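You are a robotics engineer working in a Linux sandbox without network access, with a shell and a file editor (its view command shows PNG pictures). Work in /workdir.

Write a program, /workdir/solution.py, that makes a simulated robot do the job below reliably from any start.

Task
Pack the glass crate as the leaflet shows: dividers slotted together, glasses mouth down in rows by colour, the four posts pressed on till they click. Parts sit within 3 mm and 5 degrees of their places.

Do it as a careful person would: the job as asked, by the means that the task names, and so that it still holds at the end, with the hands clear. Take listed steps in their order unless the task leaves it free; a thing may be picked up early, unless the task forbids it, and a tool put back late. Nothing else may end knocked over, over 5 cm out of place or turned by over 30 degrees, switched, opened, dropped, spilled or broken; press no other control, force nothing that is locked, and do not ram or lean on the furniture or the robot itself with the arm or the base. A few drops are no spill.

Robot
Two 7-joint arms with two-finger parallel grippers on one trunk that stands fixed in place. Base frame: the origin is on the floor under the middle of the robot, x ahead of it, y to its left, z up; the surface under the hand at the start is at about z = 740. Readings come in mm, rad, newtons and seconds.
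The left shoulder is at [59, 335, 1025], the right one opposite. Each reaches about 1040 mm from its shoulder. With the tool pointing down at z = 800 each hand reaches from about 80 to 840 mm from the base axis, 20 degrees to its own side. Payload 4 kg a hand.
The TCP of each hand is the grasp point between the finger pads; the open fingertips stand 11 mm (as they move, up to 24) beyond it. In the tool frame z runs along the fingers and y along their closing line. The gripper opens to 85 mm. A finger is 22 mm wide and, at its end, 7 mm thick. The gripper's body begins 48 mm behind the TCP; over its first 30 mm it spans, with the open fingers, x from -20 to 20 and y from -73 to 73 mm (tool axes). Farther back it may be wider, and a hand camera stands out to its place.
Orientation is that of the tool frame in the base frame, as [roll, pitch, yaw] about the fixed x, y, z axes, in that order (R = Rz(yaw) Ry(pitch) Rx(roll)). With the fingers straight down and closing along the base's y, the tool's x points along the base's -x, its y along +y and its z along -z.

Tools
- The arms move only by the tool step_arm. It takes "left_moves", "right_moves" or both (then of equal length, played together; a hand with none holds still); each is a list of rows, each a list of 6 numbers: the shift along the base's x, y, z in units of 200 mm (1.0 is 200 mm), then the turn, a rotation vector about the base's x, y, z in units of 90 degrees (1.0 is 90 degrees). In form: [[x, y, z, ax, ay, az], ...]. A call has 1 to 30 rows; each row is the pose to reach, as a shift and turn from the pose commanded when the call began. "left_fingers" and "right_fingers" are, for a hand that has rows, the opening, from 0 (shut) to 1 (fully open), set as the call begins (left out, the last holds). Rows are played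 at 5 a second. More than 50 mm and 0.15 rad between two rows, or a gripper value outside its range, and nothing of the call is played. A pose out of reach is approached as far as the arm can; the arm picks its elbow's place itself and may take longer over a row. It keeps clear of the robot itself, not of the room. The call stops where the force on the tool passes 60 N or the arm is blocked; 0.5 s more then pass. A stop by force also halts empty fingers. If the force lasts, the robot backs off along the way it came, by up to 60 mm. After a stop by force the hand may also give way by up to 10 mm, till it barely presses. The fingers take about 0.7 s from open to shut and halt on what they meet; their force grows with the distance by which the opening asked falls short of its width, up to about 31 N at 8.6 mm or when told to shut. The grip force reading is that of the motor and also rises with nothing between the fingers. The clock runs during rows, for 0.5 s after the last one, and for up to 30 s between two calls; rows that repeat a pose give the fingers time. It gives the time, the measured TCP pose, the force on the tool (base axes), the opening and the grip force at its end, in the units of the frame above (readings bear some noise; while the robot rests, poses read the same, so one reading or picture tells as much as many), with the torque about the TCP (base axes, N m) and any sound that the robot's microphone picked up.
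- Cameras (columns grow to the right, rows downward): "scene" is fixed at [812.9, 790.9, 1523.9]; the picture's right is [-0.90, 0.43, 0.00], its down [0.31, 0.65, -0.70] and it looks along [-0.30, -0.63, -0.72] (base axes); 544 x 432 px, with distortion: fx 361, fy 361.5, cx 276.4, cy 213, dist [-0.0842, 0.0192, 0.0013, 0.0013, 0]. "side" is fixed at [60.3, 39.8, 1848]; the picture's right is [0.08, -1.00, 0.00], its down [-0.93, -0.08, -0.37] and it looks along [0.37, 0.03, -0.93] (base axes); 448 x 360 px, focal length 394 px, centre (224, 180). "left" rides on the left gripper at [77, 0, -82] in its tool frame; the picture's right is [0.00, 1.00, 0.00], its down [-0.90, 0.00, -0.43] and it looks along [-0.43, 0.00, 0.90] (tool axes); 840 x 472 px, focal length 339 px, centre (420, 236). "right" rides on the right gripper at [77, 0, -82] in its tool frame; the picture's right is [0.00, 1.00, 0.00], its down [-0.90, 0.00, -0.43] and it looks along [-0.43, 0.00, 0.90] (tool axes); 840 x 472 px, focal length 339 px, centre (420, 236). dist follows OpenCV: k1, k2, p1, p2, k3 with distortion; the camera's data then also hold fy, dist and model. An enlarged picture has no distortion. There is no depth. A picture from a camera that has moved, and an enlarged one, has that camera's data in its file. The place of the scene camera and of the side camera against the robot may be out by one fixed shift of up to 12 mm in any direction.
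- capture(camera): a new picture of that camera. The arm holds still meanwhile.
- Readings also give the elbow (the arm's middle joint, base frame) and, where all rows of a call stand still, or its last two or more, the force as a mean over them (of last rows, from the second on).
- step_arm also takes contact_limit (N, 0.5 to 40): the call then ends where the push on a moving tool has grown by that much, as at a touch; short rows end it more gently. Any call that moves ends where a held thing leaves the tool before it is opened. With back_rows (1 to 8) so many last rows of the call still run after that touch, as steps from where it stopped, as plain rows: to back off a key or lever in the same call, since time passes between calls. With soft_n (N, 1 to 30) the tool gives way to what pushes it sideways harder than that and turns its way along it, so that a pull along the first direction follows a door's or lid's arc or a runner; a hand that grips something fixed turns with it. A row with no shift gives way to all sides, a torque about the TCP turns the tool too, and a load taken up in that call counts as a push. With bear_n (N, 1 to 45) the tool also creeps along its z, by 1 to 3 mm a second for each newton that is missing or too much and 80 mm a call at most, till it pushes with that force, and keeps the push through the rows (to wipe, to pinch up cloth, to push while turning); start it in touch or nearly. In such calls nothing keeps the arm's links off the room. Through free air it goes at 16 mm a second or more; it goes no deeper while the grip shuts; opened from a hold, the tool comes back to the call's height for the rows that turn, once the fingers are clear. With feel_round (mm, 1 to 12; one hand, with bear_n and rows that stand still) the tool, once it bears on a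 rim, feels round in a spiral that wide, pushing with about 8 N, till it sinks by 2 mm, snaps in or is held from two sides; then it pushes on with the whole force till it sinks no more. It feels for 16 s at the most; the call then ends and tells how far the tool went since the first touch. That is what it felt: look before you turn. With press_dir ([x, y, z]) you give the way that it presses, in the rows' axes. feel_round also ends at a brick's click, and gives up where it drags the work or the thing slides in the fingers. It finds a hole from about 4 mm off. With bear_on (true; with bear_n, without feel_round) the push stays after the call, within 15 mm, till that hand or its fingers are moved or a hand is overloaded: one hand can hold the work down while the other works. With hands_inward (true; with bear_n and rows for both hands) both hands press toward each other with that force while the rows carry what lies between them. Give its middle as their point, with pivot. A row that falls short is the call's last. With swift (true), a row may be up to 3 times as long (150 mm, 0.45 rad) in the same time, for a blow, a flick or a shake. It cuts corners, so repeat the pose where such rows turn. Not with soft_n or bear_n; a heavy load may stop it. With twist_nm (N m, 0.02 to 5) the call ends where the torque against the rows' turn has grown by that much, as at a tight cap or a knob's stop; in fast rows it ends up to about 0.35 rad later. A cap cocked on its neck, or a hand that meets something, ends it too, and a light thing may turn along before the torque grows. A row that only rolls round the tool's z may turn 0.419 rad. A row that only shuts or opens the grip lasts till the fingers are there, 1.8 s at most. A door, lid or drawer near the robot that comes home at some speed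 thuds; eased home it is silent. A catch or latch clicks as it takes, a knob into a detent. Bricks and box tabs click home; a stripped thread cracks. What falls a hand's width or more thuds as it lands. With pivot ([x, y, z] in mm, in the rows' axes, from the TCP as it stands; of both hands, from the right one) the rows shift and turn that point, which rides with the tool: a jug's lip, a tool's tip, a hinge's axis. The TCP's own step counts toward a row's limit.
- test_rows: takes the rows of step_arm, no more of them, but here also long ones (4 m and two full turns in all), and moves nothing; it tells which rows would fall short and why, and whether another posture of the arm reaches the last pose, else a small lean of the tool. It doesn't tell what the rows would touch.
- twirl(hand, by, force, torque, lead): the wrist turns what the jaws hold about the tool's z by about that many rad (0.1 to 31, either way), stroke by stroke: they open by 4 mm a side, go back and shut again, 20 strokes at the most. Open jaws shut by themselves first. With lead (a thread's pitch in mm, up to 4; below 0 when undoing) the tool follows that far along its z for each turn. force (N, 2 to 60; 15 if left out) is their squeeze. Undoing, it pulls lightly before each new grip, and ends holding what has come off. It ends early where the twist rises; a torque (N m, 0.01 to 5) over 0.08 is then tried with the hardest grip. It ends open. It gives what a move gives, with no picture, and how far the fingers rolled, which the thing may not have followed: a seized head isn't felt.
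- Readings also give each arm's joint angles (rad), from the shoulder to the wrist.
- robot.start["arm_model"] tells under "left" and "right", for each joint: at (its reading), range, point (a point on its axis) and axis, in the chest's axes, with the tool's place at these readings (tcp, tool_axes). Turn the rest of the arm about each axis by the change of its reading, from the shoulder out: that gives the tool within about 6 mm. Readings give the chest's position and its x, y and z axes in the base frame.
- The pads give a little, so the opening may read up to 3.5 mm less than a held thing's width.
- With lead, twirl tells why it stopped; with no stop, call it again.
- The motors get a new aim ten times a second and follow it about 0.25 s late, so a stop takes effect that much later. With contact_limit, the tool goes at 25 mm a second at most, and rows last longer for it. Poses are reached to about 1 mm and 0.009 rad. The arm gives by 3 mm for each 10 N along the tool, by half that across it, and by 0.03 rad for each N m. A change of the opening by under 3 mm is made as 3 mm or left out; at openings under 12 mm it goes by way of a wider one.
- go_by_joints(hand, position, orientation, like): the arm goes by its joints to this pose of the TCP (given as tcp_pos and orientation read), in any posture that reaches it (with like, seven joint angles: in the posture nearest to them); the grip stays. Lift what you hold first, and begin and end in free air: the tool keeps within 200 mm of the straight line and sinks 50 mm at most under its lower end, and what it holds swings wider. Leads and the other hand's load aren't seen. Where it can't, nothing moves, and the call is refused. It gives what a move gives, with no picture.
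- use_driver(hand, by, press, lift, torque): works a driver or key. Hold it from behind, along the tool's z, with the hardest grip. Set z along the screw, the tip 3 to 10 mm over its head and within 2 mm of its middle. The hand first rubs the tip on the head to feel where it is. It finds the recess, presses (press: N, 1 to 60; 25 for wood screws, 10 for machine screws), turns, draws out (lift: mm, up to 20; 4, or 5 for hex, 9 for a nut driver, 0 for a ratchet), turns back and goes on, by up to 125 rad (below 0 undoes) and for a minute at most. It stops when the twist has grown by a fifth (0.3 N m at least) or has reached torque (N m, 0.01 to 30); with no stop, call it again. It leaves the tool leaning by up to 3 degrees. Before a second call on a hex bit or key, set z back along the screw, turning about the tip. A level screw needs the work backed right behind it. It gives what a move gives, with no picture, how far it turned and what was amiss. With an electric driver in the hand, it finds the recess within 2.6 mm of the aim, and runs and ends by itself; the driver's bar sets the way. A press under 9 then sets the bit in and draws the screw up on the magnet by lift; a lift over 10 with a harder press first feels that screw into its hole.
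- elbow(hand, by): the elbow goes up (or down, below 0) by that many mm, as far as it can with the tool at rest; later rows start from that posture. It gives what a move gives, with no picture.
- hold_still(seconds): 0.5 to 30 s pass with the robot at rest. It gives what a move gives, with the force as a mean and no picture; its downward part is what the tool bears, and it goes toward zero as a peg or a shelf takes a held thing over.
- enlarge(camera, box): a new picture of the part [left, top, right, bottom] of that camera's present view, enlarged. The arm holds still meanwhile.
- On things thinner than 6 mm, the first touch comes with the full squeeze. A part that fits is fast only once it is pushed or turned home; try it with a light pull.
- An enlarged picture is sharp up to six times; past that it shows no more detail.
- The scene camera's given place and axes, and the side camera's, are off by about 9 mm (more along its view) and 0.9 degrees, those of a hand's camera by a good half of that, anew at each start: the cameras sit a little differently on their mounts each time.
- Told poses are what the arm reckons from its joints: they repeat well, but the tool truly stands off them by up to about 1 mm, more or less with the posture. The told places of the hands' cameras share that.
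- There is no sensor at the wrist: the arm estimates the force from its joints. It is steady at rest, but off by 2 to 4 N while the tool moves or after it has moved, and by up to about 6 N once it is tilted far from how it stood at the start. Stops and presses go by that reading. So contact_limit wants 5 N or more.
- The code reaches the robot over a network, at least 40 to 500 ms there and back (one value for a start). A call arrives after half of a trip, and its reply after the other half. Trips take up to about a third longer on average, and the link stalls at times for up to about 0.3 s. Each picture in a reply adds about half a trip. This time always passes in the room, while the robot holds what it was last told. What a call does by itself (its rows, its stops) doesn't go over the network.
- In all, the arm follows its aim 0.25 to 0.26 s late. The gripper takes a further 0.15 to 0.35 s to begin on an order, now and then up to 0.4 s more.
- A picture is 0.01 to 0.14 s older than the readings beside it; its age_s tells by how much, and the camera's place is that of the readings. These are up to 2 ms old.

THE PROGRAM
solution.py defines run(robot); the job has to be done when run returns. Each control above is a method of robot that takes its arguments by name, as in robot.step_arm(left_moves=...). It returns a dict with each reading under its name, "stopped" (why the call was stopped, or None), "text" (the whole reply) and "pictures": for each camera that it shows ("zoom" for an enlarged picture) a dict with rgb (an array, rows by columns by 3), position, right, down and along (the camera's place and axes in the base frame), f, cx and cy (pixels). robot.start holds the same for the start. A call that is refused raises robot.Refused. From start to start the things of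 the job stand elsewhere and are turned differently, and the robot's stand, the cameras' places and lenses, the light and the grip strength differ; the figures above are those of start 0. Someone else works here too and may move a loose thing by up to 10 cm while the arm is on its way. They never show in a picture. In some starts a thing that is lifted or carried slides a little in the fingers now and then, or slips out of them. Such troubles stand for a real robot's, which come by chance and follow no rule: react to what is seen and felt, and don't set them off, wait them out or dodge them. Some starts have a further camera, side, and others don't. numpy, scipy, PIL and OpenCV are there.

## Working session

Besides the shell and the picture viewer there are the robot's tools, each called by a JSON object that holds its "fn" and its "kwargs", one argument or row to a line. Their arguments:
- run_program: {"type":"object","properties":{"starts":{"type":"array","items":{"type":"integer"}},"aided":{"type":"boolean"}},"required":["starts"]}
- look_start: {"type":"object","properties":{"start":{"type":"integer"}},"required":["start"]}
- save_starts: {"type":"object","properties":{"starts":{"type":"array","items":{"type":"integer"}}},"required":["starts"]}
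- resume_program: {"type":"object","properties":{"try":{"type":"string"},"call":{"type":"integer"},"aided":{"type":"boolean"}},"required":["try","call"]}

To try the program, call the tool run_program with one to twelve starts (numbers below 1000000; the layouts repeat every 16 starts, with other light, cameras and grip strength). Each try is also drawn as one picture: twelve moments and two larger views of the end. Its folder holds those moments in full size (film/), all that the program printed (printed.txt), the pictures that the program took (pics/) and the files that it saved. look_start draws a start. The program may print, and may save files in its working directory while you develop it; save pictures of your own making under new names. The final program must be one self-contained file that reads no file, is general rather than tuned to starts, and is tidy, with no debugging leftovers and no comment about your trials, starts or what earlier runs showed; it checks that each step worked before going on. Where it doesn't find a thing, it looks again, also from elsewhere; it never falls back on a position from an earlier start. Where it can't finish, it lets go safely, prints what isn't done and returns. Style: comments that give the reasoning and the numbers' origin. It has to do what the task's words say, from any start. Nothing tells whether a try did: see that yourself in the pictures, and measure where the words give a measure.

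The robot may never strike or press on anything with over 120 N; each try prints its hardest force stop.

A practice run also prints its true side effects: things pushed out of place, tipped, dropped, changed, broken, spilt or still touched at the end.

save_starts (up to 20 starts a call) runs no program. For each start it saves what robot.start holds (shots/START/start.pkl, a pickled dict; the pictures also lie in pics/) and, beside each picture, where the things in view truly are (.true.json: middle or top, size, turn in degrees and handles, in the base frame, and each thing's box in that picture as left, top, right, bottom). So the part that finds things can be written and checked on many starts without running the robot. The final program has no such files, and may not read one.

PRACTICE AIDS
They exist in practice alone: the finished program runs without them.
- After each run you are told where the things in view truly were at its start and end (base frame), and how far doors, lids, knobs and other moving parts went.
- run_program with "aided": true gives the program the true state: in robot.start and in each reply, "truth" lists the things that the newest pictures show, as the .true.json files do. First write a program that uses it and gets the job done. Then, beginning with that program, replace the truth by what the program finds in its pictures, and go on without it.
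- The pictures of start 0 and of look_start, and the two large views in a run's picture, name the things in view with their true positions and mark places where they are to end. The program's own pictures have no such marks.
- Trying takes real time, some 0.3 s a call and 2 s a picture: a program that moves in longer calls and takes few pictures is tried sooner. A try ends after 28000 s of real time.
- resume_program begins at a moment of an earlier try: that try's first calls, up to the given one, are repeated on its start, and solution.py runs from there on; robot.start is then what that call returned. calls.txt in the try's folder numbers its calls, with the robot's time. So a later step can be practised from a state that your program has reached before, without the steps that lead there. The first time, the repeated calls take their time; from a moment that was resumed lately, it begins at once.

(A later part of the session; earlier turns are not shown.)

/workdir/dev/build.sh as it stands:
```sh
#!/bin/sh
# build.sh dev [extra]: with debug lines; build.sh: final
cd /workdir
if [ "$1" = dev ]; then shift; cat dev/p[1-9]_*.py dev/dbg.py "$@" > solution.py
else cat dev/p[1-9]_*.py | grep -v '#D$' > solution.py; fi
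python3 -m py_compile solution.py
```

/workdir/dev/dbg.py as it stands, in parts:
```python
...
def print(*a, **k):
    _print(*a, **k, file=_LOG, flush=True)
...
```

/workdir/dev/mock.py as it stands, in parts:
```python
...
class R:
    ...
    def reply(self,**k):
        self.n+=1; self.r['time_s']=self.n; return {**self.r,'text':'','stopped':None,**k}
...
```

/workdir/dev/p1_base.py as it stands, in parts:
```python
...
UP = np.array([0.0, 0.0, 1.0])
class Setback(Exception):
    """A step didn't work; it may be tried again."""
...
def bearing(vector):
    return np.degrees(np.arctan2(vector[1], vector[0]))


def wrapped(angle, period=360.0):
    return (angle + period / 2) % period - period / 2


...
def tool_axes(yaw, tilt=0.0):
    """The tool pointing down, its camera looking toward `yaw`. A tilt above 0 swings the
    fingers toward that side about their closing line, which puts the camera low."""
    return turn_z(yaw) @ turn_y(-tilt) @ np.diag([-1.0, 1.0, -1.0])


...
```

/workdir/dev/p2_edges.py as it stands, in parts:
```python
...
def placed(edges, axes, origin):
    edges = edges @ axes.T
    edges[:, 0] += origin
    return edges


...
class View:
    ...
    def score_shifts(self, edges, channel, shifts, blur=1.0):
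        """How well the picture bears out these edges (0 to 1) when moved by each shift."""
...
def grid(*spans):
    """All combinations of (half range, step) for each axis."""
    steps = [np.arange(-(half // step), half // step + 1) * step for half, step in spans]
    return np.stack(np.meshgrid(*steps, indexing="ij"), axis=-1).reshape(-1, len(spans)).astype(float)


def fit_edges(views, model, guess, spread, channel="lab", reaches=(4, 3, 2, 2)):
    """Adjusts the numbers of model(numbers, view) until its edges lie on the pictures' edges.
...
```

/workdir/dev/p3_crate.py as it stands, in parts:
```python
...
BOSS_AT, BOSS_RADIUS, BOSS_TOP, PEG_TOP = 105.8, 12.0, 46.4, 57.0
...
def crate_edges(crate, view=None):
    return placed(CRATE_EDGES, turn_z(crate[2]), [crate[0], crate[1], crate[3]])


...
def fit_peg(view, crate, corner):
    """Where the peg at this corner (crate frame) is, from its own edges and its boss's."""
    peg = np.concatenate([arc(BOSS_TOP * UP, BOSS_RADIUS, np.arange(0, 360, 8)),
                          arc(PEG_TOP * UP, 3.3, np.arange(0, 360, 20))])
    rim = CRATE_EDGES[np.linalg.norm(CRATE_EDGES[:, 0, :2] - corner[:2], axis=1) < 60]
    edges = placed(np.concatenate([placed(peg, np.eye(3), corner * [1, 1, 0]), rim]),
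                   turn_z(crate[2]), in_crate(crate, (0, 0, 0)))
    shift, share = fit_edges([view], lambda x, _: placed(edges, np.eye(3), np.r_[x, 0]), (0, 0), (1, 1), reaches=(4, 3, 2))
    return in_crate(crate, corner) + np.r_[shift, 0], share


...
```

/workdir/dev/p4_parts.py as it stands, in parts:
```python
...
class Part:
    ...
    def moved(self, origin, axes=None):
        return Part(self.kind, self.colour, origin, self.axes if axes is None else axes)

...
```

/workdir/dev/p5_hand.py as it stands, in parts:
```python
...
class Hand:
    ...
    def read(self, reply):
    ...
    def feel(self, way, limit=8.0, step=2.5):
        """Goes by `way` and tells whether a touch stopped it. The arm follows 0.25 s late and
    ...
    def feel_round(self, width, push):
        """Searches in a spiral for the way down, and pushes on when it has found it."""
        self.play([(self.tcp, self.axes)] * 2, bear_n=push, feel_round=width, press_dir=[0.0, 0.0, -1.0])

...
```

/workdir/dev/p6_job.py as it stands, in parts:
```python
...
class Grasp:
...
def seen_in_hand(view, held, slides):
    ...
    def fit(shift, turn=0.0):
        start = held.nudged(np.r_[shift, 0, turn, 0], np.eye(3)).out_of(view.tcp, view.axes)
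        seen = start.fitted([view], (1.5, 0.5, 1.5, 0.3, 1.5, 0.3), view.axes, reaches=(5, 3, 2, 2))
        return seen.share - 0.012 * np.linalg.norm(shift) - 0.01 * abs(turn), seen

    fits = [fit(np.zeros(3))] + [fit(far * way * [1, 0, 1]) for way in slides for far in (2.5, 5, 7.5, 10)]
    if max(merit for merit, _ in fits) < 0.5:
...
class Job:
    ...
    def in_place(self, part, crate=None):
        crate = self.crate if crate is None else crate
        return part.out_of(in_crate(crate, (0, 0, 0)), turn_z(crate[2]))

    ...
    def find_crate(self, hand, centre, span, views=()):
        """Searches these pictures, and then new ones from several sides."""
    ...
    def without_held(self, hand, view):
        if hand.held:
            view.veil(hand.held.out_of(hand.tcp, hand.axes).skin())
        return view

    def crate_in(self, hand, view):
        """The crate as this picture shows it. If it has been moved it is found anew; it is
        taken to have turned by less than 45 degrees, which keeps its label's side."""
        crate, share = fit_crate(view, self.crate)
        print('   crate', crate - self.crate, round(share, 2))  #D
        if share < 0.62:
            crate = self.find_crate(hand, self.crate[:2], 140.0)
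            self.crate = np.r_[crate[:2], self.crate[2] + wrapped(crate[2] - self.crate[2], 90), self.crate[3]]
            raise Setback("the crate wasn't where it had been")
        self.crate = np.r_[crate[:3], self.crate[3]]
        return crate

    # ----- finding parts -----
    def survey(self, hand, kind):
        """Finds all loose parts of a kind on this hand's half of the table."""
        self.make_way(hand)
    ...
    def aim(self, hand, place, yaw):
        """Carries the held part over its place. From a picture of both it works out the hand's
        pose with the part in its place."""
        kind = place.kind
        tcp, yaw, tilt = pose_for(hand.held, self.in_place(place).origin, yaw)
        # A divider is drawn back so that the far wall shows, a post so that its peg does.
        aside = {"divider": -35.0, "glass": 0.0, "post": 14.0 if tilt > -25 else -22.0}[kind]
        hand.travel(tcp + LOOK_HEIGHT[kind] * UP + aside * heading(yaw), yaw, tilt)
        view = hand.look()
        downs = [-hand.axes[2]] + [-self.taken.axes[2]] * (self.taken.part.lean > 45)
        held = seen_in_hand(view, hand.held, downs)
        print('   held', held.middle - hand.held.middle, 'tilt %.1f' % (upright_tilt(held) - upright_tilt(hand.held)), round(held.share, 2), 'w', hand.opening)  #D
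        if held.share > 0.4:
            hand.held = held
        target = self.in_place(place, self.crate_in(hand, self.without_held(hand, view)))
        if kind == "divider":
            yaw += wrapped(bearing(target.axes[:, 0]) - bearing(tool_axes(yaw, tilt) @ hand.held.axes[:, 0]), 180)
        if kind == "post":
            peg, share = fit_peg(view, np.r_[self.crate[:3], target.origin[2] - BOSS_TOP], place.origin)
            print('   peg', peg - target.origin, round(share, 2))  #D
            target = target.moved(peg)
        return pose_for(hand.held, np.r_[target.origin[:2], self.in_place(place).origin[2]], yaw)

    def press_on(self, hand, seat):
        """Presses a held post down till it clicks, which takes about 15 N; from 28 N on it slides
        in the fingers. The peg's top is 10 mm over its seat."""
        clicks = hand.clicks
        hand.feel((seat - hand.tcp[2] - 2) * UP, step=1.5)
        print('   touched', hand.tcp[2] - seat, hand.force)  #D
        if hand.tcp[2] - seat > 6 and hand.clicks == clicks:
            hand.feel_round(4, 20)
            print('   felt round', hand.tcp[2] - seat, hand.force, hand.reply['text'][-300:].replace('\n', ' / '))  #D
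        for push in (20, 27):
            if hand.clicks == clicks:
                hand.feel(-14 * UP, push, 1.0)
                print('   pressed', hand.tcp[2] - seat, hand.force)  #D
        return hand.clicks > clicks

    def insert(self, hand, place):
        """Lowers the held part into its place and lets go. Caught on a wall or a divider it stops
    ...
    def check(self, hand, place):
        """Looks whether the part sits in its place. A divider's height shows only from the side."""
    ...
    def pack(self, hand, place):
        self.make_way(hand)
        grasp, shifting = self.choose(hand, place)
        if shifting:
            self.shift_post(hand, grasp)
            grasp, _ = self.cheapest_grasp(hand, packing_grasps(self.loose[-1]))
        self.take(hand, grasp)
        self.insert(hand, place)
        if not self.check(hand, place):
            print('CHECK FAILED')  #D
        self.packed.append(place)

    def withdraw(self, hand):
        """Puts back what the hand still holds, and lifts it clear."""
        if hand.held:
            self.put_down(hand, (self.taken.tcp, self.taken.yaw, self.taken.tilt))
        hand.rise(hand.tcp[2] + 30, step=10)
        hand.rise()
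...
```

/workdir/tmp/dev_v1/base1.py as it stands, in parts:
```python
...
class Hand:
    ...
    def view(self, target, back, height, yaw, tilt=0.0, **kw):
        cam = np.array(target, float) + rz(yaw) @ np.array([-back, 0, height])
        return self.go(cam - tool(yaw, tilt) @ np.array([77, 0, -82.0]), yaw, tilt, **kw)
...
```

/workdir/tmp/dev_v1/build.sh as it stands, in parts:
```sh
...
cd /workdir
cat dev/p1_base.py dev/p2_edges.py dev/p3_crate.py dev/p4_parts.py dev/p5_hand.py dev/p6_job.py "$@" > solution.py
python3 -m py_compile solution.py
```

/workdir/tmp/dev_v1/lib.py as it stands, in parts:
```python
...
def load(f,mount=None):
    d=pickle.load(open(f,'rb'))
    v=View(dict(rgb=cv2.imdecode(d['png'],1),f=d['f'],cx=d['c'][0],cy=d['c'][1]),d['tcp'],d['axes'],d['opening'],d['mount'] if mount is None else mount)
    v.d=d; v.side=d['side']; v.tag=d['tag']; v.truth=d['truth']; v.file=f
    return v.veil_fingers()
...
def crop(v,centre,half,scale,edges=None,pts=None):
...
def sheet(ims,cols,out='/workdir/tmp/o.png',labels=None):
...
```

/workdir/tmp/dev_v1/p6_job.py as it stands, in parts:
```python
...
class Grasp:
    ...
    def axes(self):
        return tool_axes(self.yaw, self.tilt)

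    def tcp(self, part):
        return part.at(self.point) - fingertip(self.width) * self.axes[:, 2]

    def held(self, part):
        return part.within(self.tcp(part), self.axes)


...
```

```bash
cd /workdir && cat > tmp/a.py <<'E'
exec(open('/workdir/dev/lib.py').read())
vs=[load('runs/011_start19/w076_aim.pkl'),load('runs/011_start19/w089_aim.pkl'),load('runs/011_start19/w067_aim.pkl'),load('runs/011_start21/w066_aim.pkl')]
ims=[]
for v in vs:
    c=[t for t in v.truth if 'crate' in t['name']]
    print(v.file, v.d['time'], v.tcp, c)
    c=c[0]
    e=crate_edges(np.array([c['centre'][0],c['centre'][1],c['yaw'],740]))
    ims.append(crop(v,(420,236),(420,236),0.9,e))
sheet(ims,2)
E
python3 tmp/a.py
```

```text
runs/011_start19/w076_aim.pkl 872.1 [623.7 -98.8 850.2] [{'name': 'glass crate', 'centre': [517.0, 10.0, 768.0], 'size': [236.0, 236.0, 57.0], 'yaw': -89.0, 'tilt': 0, 'foot_top_z': [740.0, 797.0]}]
runs/011_start19/w089_aim.pkl 975.5 [625.6 -93.3 852.3] [{'name': 'glass crate', 'centre': [517.0, 10.0, 768.0], 'size': [236.0, 236.0, 57.0], 'yaw': -89.0, 'tilt': 0, 'foot_top_z': [740.0, 797.0]}]
runs/011_start19/w067_aim.pkl 777.9 [416.1 -97.2 851.2] [{'name': 'glass crate', 'centre': [517.0, 10.0, 768.0], 'size': [236.0, 236.0, 57.0], 'yaw': -89.0, 'tilt': 0, 'foot_top_z': [740.0, 797.0]}]
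runs/011_start21/w066_aim.pkl 751.5 [325.   -0.1 850.3] [{'name': 'glass crate', 'centre': [417.0, 114.0, 768.0], 'size': [236.0, 236.0, 57.0], 'yaw': -85.0, 'tilt': 0, 'foot_top_z': [740.0, 797.0]}]
```

View /workdir/tmp/o.png

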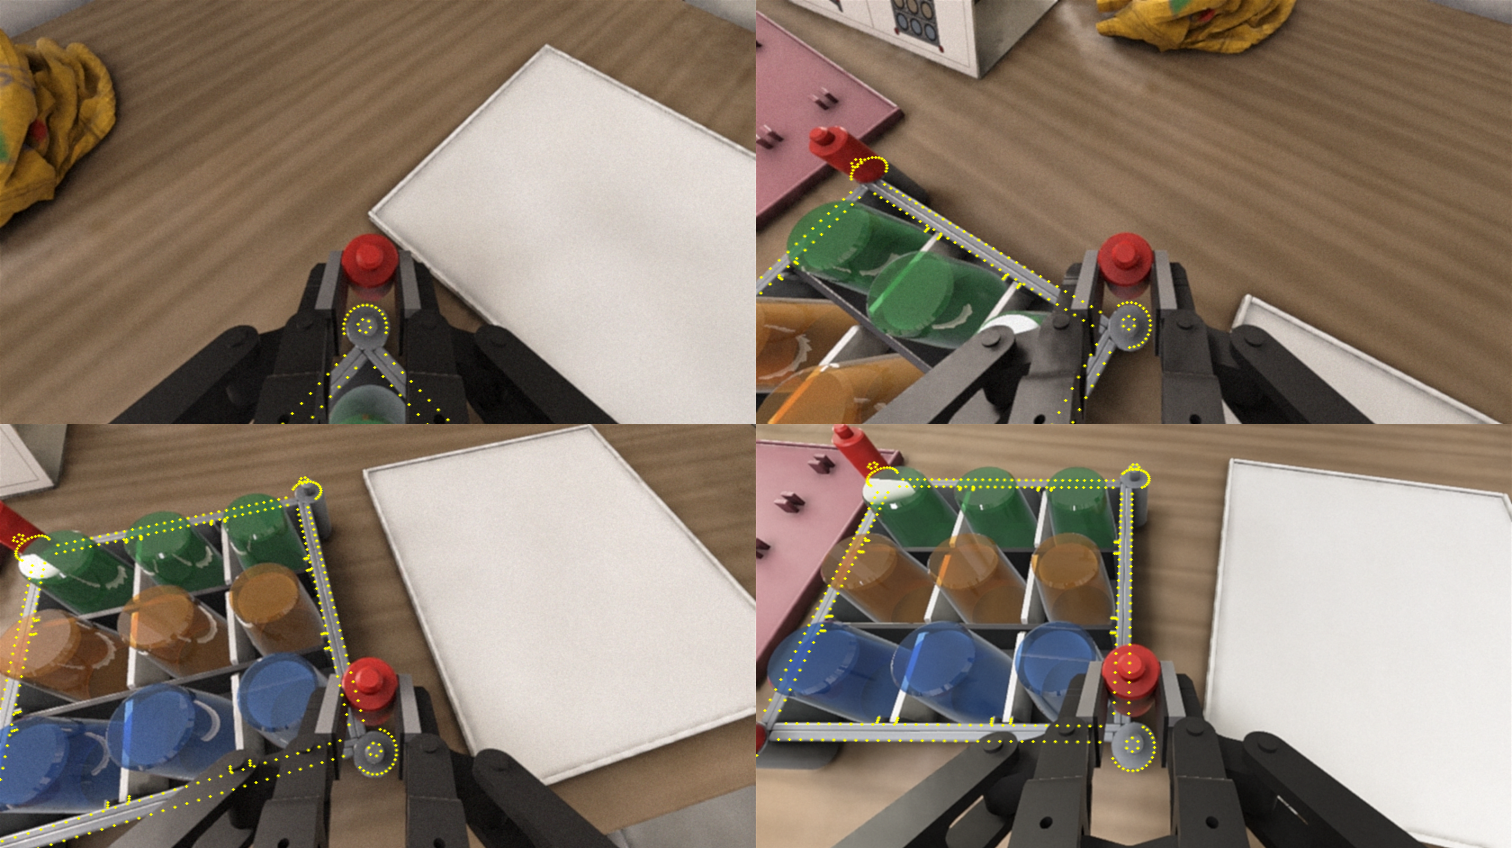

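```bash
cd /workdir && grep -h -B4 -A5 "w 44.6" runs/01[01]_*/log.txt | cut -c1-150; grep -h "held.* w 4[0-9]" runs/01[01]_*/log.txt | awk '{print $NF}' | sort | uniq -c | tr '\n' ';'; echo; grep -h "gripped 4[0-9]" runs/01[01]_*/log.txt | awk '{print $2}' | sort | uniq -c | tr '\n' ';'; echo; grep -h "touched\|pressed" runs/01[01]_*/log.txt | awk '{printf "%s %.1f; ", $1, $2}'
```

```text
chose green glass [ 428. -208.  781.] yaw 195 tilt -10 w 46+18 cost 0.68  t 252.7
   refind [-0.04 -0.23  0.04] 0.85
   gripped 45.7 33.8 [-0.03  0.52  0.89] [0.8 1.3 2.4]
   place yaw 225 cost 0.16
   held [-0.05  0.15  2.99] tilt -0.3 0.83 w 44.6
   crate [-0.01  0.52  0.17  0.67] 0.97
   aimed [-0.01  0.08 44.58]
   lowered [0.29 0.28 0.58] [-0.5  0.1  4.6] True
   crate [0.57 0.18 0.04 0.26] 0.93
   check [ 0.06 -0.32  0.54] 0.2 deg 0.82
      2 42.5;      1 44.6;      3 45.6;      1 46.0;      2 46.1;      3 46.4;      9 46.8;      7 47.2;
      2 40.7;      1 41.0;      2 41.2;      3 45.6;      1 45.7;      1 46.0;      2 46.1;      3 46.4;      9 46.8;      8 47.2;
touched 8.9; touched 9.2; touched 1.6; pressed 0.1; touched 1.3; pressed -5.7; touched -0.6; pressed -1.4; touched 1.6; pressed 0.5; touched 6.7; pressed -0.5; touched 0.2; pressed -0.8; touched 5.5; pressed -1.6; touched 0.4; pressed -0.6; touched 1.3; pressed 0.1; touched 3.4; pressed 3.3; pressed -3.3; 
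```

```bash
cd /workdir && mkdir -p tmp/dev_v2 && cp dev/p*.py dev/dbg.py tmp/dev_v2/ && python3 - <<'E'
import re
def sub(f,a,b):
    s=open(f).read(); assert s.count(a)==1,(f,a,s.count(a)); open(f,'w').write(s.replace(a,b))
sub('dev/p3_crate.py','''    shift, share = fit_edges([view], lambda x, _: placed(edges, np.eye(3), np.r_[x, 0]), (0, 0), (1, 1), reaches=(4, 3, 2))
''','''    shifts = grid((6, 0.5), (6, 0.5), (0, 1))
    start = shifts[view.score_shifts(edges, "lab", shifts).argmax(), :2]
    shift, share = fit_edges([view], lambda x, _: placed(edges, np.eye(3), np.r_[x, 0]), start, (1, 1), reaches=(3, 2))
''')
f='dev/p6_job.py'
sub(f,'''        target = self.in_place(place, self.crate_in(hand, self.without_held(hand, view)))
        if kind == "divider":
            yaw += wrapped(bearing(target.axes[:, 0]) - bearing(tool_axes(yaw, tilt) @ hand.held.axes[:, 0]), 180)
        if kind == "post":
            peg, share = fit_peg(view, np.r_[self.crate[:3], target.origin[2] - BOSS_TOP], place.origin)
            print('   peg', peg - target.origin, round(share, 2))  #D
            target = target.moved(peg)
''','''        self.without_held(hand, view)
        if kind == "post":
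            peg, share = fit_peg(view, self.crate, place.origin)
            print('   peg', peg - self.in_place(place).origin, round(share, 2))  #D
            if share < 0.6:
                self.crate_moved(hand)
            target = place.moved(peg)
        else:
            target = self.in_place(place, self.crate_in(hand, view))
        if kind == "divider":
            yaw += wrapped(bearing(target.axes[:, 0]) - bearing(tool_axes(yaw, tilt) @ hand.held.axes[:, 0]), 180)
''')
sub(f,'''        if share < 0.62:
            crate = self.find_crate(hand, self.crate[:2], 140.0)
            self.crate = np.r_[crate[:2], self.crate[2] + wrapped(crate[2] - self.crate[2], 90), self.crate[3]]
            raise Setback("the crate wasn't where it had been")
        self.crate = np.r_[crate[:3], self.crate[3]]
        return crate
''','''        if share < 0.62:
            self.crate_moved(hand)
        self.crate = np.r_[crate[:3], self.crate[3]]
        return crate

    def crate_moved(self, hand):
        crate = self.find_crate(hand, self.crate[:2], 140.0)
        self.crate = np.r_[crate[:2], self.crate[2] + wrapped(crate[2] - self.crate[2], 90), self.crate[3]]
        raise Setback("the crate wasn't where it had been")
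''')
sub(f,'''        hand.feel((seat - hand.tcp[2] - 2) * UP, step=1.5)
        print('   touched', hand.tcp[2] - seat, hand.force)  #D
        if hand.tcp[2] - seat > 6 and hand.clicks == clicks:
            hand.feel_round(4, 20)
            print('   felt round', hand.tcp[2] - seat, hand.force, hand.reply['text'][-300:].replace('\\n', ' / '))  #D
        for push in (20, 27):
            if hand.clicks == clicks:
                hand.feel(-14 * UP, push, 1.0)
                print('   pressed', hand.tcp[2] - seat, hand.force)  #D
        return hand.clicks > clicks
''','''        hand.feel((seat - hand.tcp[2] - 8) * UP, step=1.5)
        print('   touched', hand.tcp[2] - seat, hand.force)  #D
        for push in (20, 27):
            if hand.clicks == clicks:
                hand.feel(-14 * UP, push, 1.0)
                print('   pressed', hand.tcp[2] - seat, hand.force)  #D
            if hand.clicks == clicks and hand.tcp[2] - seat > 5:
                hand.feel_round(4, 20)
                print('   felt round', hand.tcp[2] - seat, hand.force)  #D
        return hand.clicks > clicks
''')
sub(f,'''        return seen.share - 0.012 * np.linalg.norm(shift) - 0.01 * abs(turn), seen

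    fits = [fit(np.zeros(3))] + [fit(far * way * [1, 0, 1]) for way in slides for far in (2.5, 5, 7.5, 10)]''','''        return seen.share - min(0.012 * np.linalg.norm(shift), 0.09) - 0.01 * abs(turn), seen

    fits = [fit(np.zeros(3))] + [fit(far * way * [1, 0, 1]) for way in slides for far in np.arange(2.5, 21, 2.5)]''')
sub(f,'''        if not self.check(hand, place):
            print('CHECK FAILED')  #D
        self.packed.append(place)
''','''        self.packed.append(place)
        try:
            if not self.check(hand, place):
                print('CHECK FAILED')  #D
        except Setback as setback:
            print('CHECK FAILED', setback)  #D
''')
E
sh dev/build.sh dev && python3 dev/mock.py 1 0.05 2>&1 | tail -3
```

```text
calls 12
```

```bash
cd /workdir && cat dev/mock.py; python3 dev/mock.py 2 0.0 2>&1 | tail -3;  python3 dev/mock.py 3 0.05 2>&1 | tail -3
```

```text
# smoke test: a robot that does as told, with stored pictures
import sys,pickle,glob,os,copy
os.makedirs('/workdir/tmp/mock',exist_ok=True); os.chdir('/workdir/tmp/mock')
exec(open('/workdir/dev/lib.py').read())
M,C=pickle.load(open('/workdir/tmp/mounts.pkl','rb')); s=3
VL=views(s,'left',('survey',),M); VR=views(s,'right',('survey',),M); T=truth(s)
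exec(open('/workdir/solution.py').read())
c=[t for t in T if 'crate' in t['name']][0]; CR=np.array([*c['centre'][:2],wrapped(c['yaw'],90),740.])
fit_crate=lambda v,g,span=6:(g.copy(),0.9); search_crate=lambda *a:CR.copy(); mount_by_crate=lambda v,m,c:(m,c,.9)
label_redness=lambda v,c:40.*(abs(c[2]-CR[2]-270)<1)
_T,_g,_d,_p=Tray,find_glasses,find_dividers,find_posts
Tray=lambda v,*a:_T(VL,*a); find_glasses=lambda v,*a,**k:_g(VR,*a,**k); find_dividers=lambda v,*a,**k:_d(VL,*a,**k); find_posts=lambda v,*a,**k:_p(VL,*a,**k)
def _wrap(f):
    def g(view,part,*a):
        f(view,part,*a); p=part.moved(part.origin); p.share=.9; return p
    return g
seen_closely,seen_in_hand,seen_in_place=map(_wrap,(seen_closely,seen_in_hand,seen_in_place))
rng=np.random.default_rng(int(sys.argv[1]) if sys.argv[1:] else 0); P=float(sys.argv[2]) if sys.argv[2:] else 0
class R:
    class Refused(Exception): pass
    def __init__(self):
        self.start=pickle.load(open(f'/workdir/shots/{s}/start.pkl','rb')); self.r=dict(self.start); self.n=0
    def reply(self,**k):
        self.n+=1; self.r['time_s']=self.n; return {**self.r,'text':'','stopped':None,**k}
    def capture(self,camera): return self.reply()
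    def go_by_joints(self,hand,position,orientation,like):
        self.r[hand+'_tcp_pos']=position; self.r[hand+'_orientation']=orientation; self.r[hand+'_joint angles']=like; return self.reply()
    def step_arm(self,**k):
        h='left' if 'left_moves' in k else 'right'; rows=np.array(k[h+'_moves']); assert 1<=len(rows)<=30
        full=np.r_[np.zeros((1,6)),rows]; Rr=Rotation.from_rotvec(full[:,3:]*90,degrees=True)
        assert np.linalg.norm(np.diff(full[:,:3],axis=0),axis=1).max()*200<=50 and (Rr[1:]*Rr[:-1].inv()).magnitude().max()<=.15
        self.r[h+'_tcp_pos']=list(self.r[h+'_tcp_pos']+rows[-1,:3]*200)
        self.r[h+'_orientation']=list((Rr[-1]*Rotation.from_euler('xyz',self.r[h+'_orientation'])).as_euler('xyz'))
        if h+'_fingers' in k:
            f=sys._getframe()
            while f and 'grasp' not in f.f_locals: f=f.f_back
            self.r[h+'_width']=k[h+'_fingers']*85 or f.f_locals['grasp'].width
        if rng.random()<P/3: self.r[h+'_width']=0.
        if rng.random()<P: return self.reply(stopped='blocked')
        return self.reply(text='heard: snap' if k.get('contact_limit',0)>15 else '')
r=R(); run(r); _print=__builtins__.print; _print('calls',r.n)
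calls 530
  File "<string>", line 1069, in pose_for
  File "<string>", line 1063, in upright_tilt
AttributeError: 'NoneType' object has no attribute 'axes'
```

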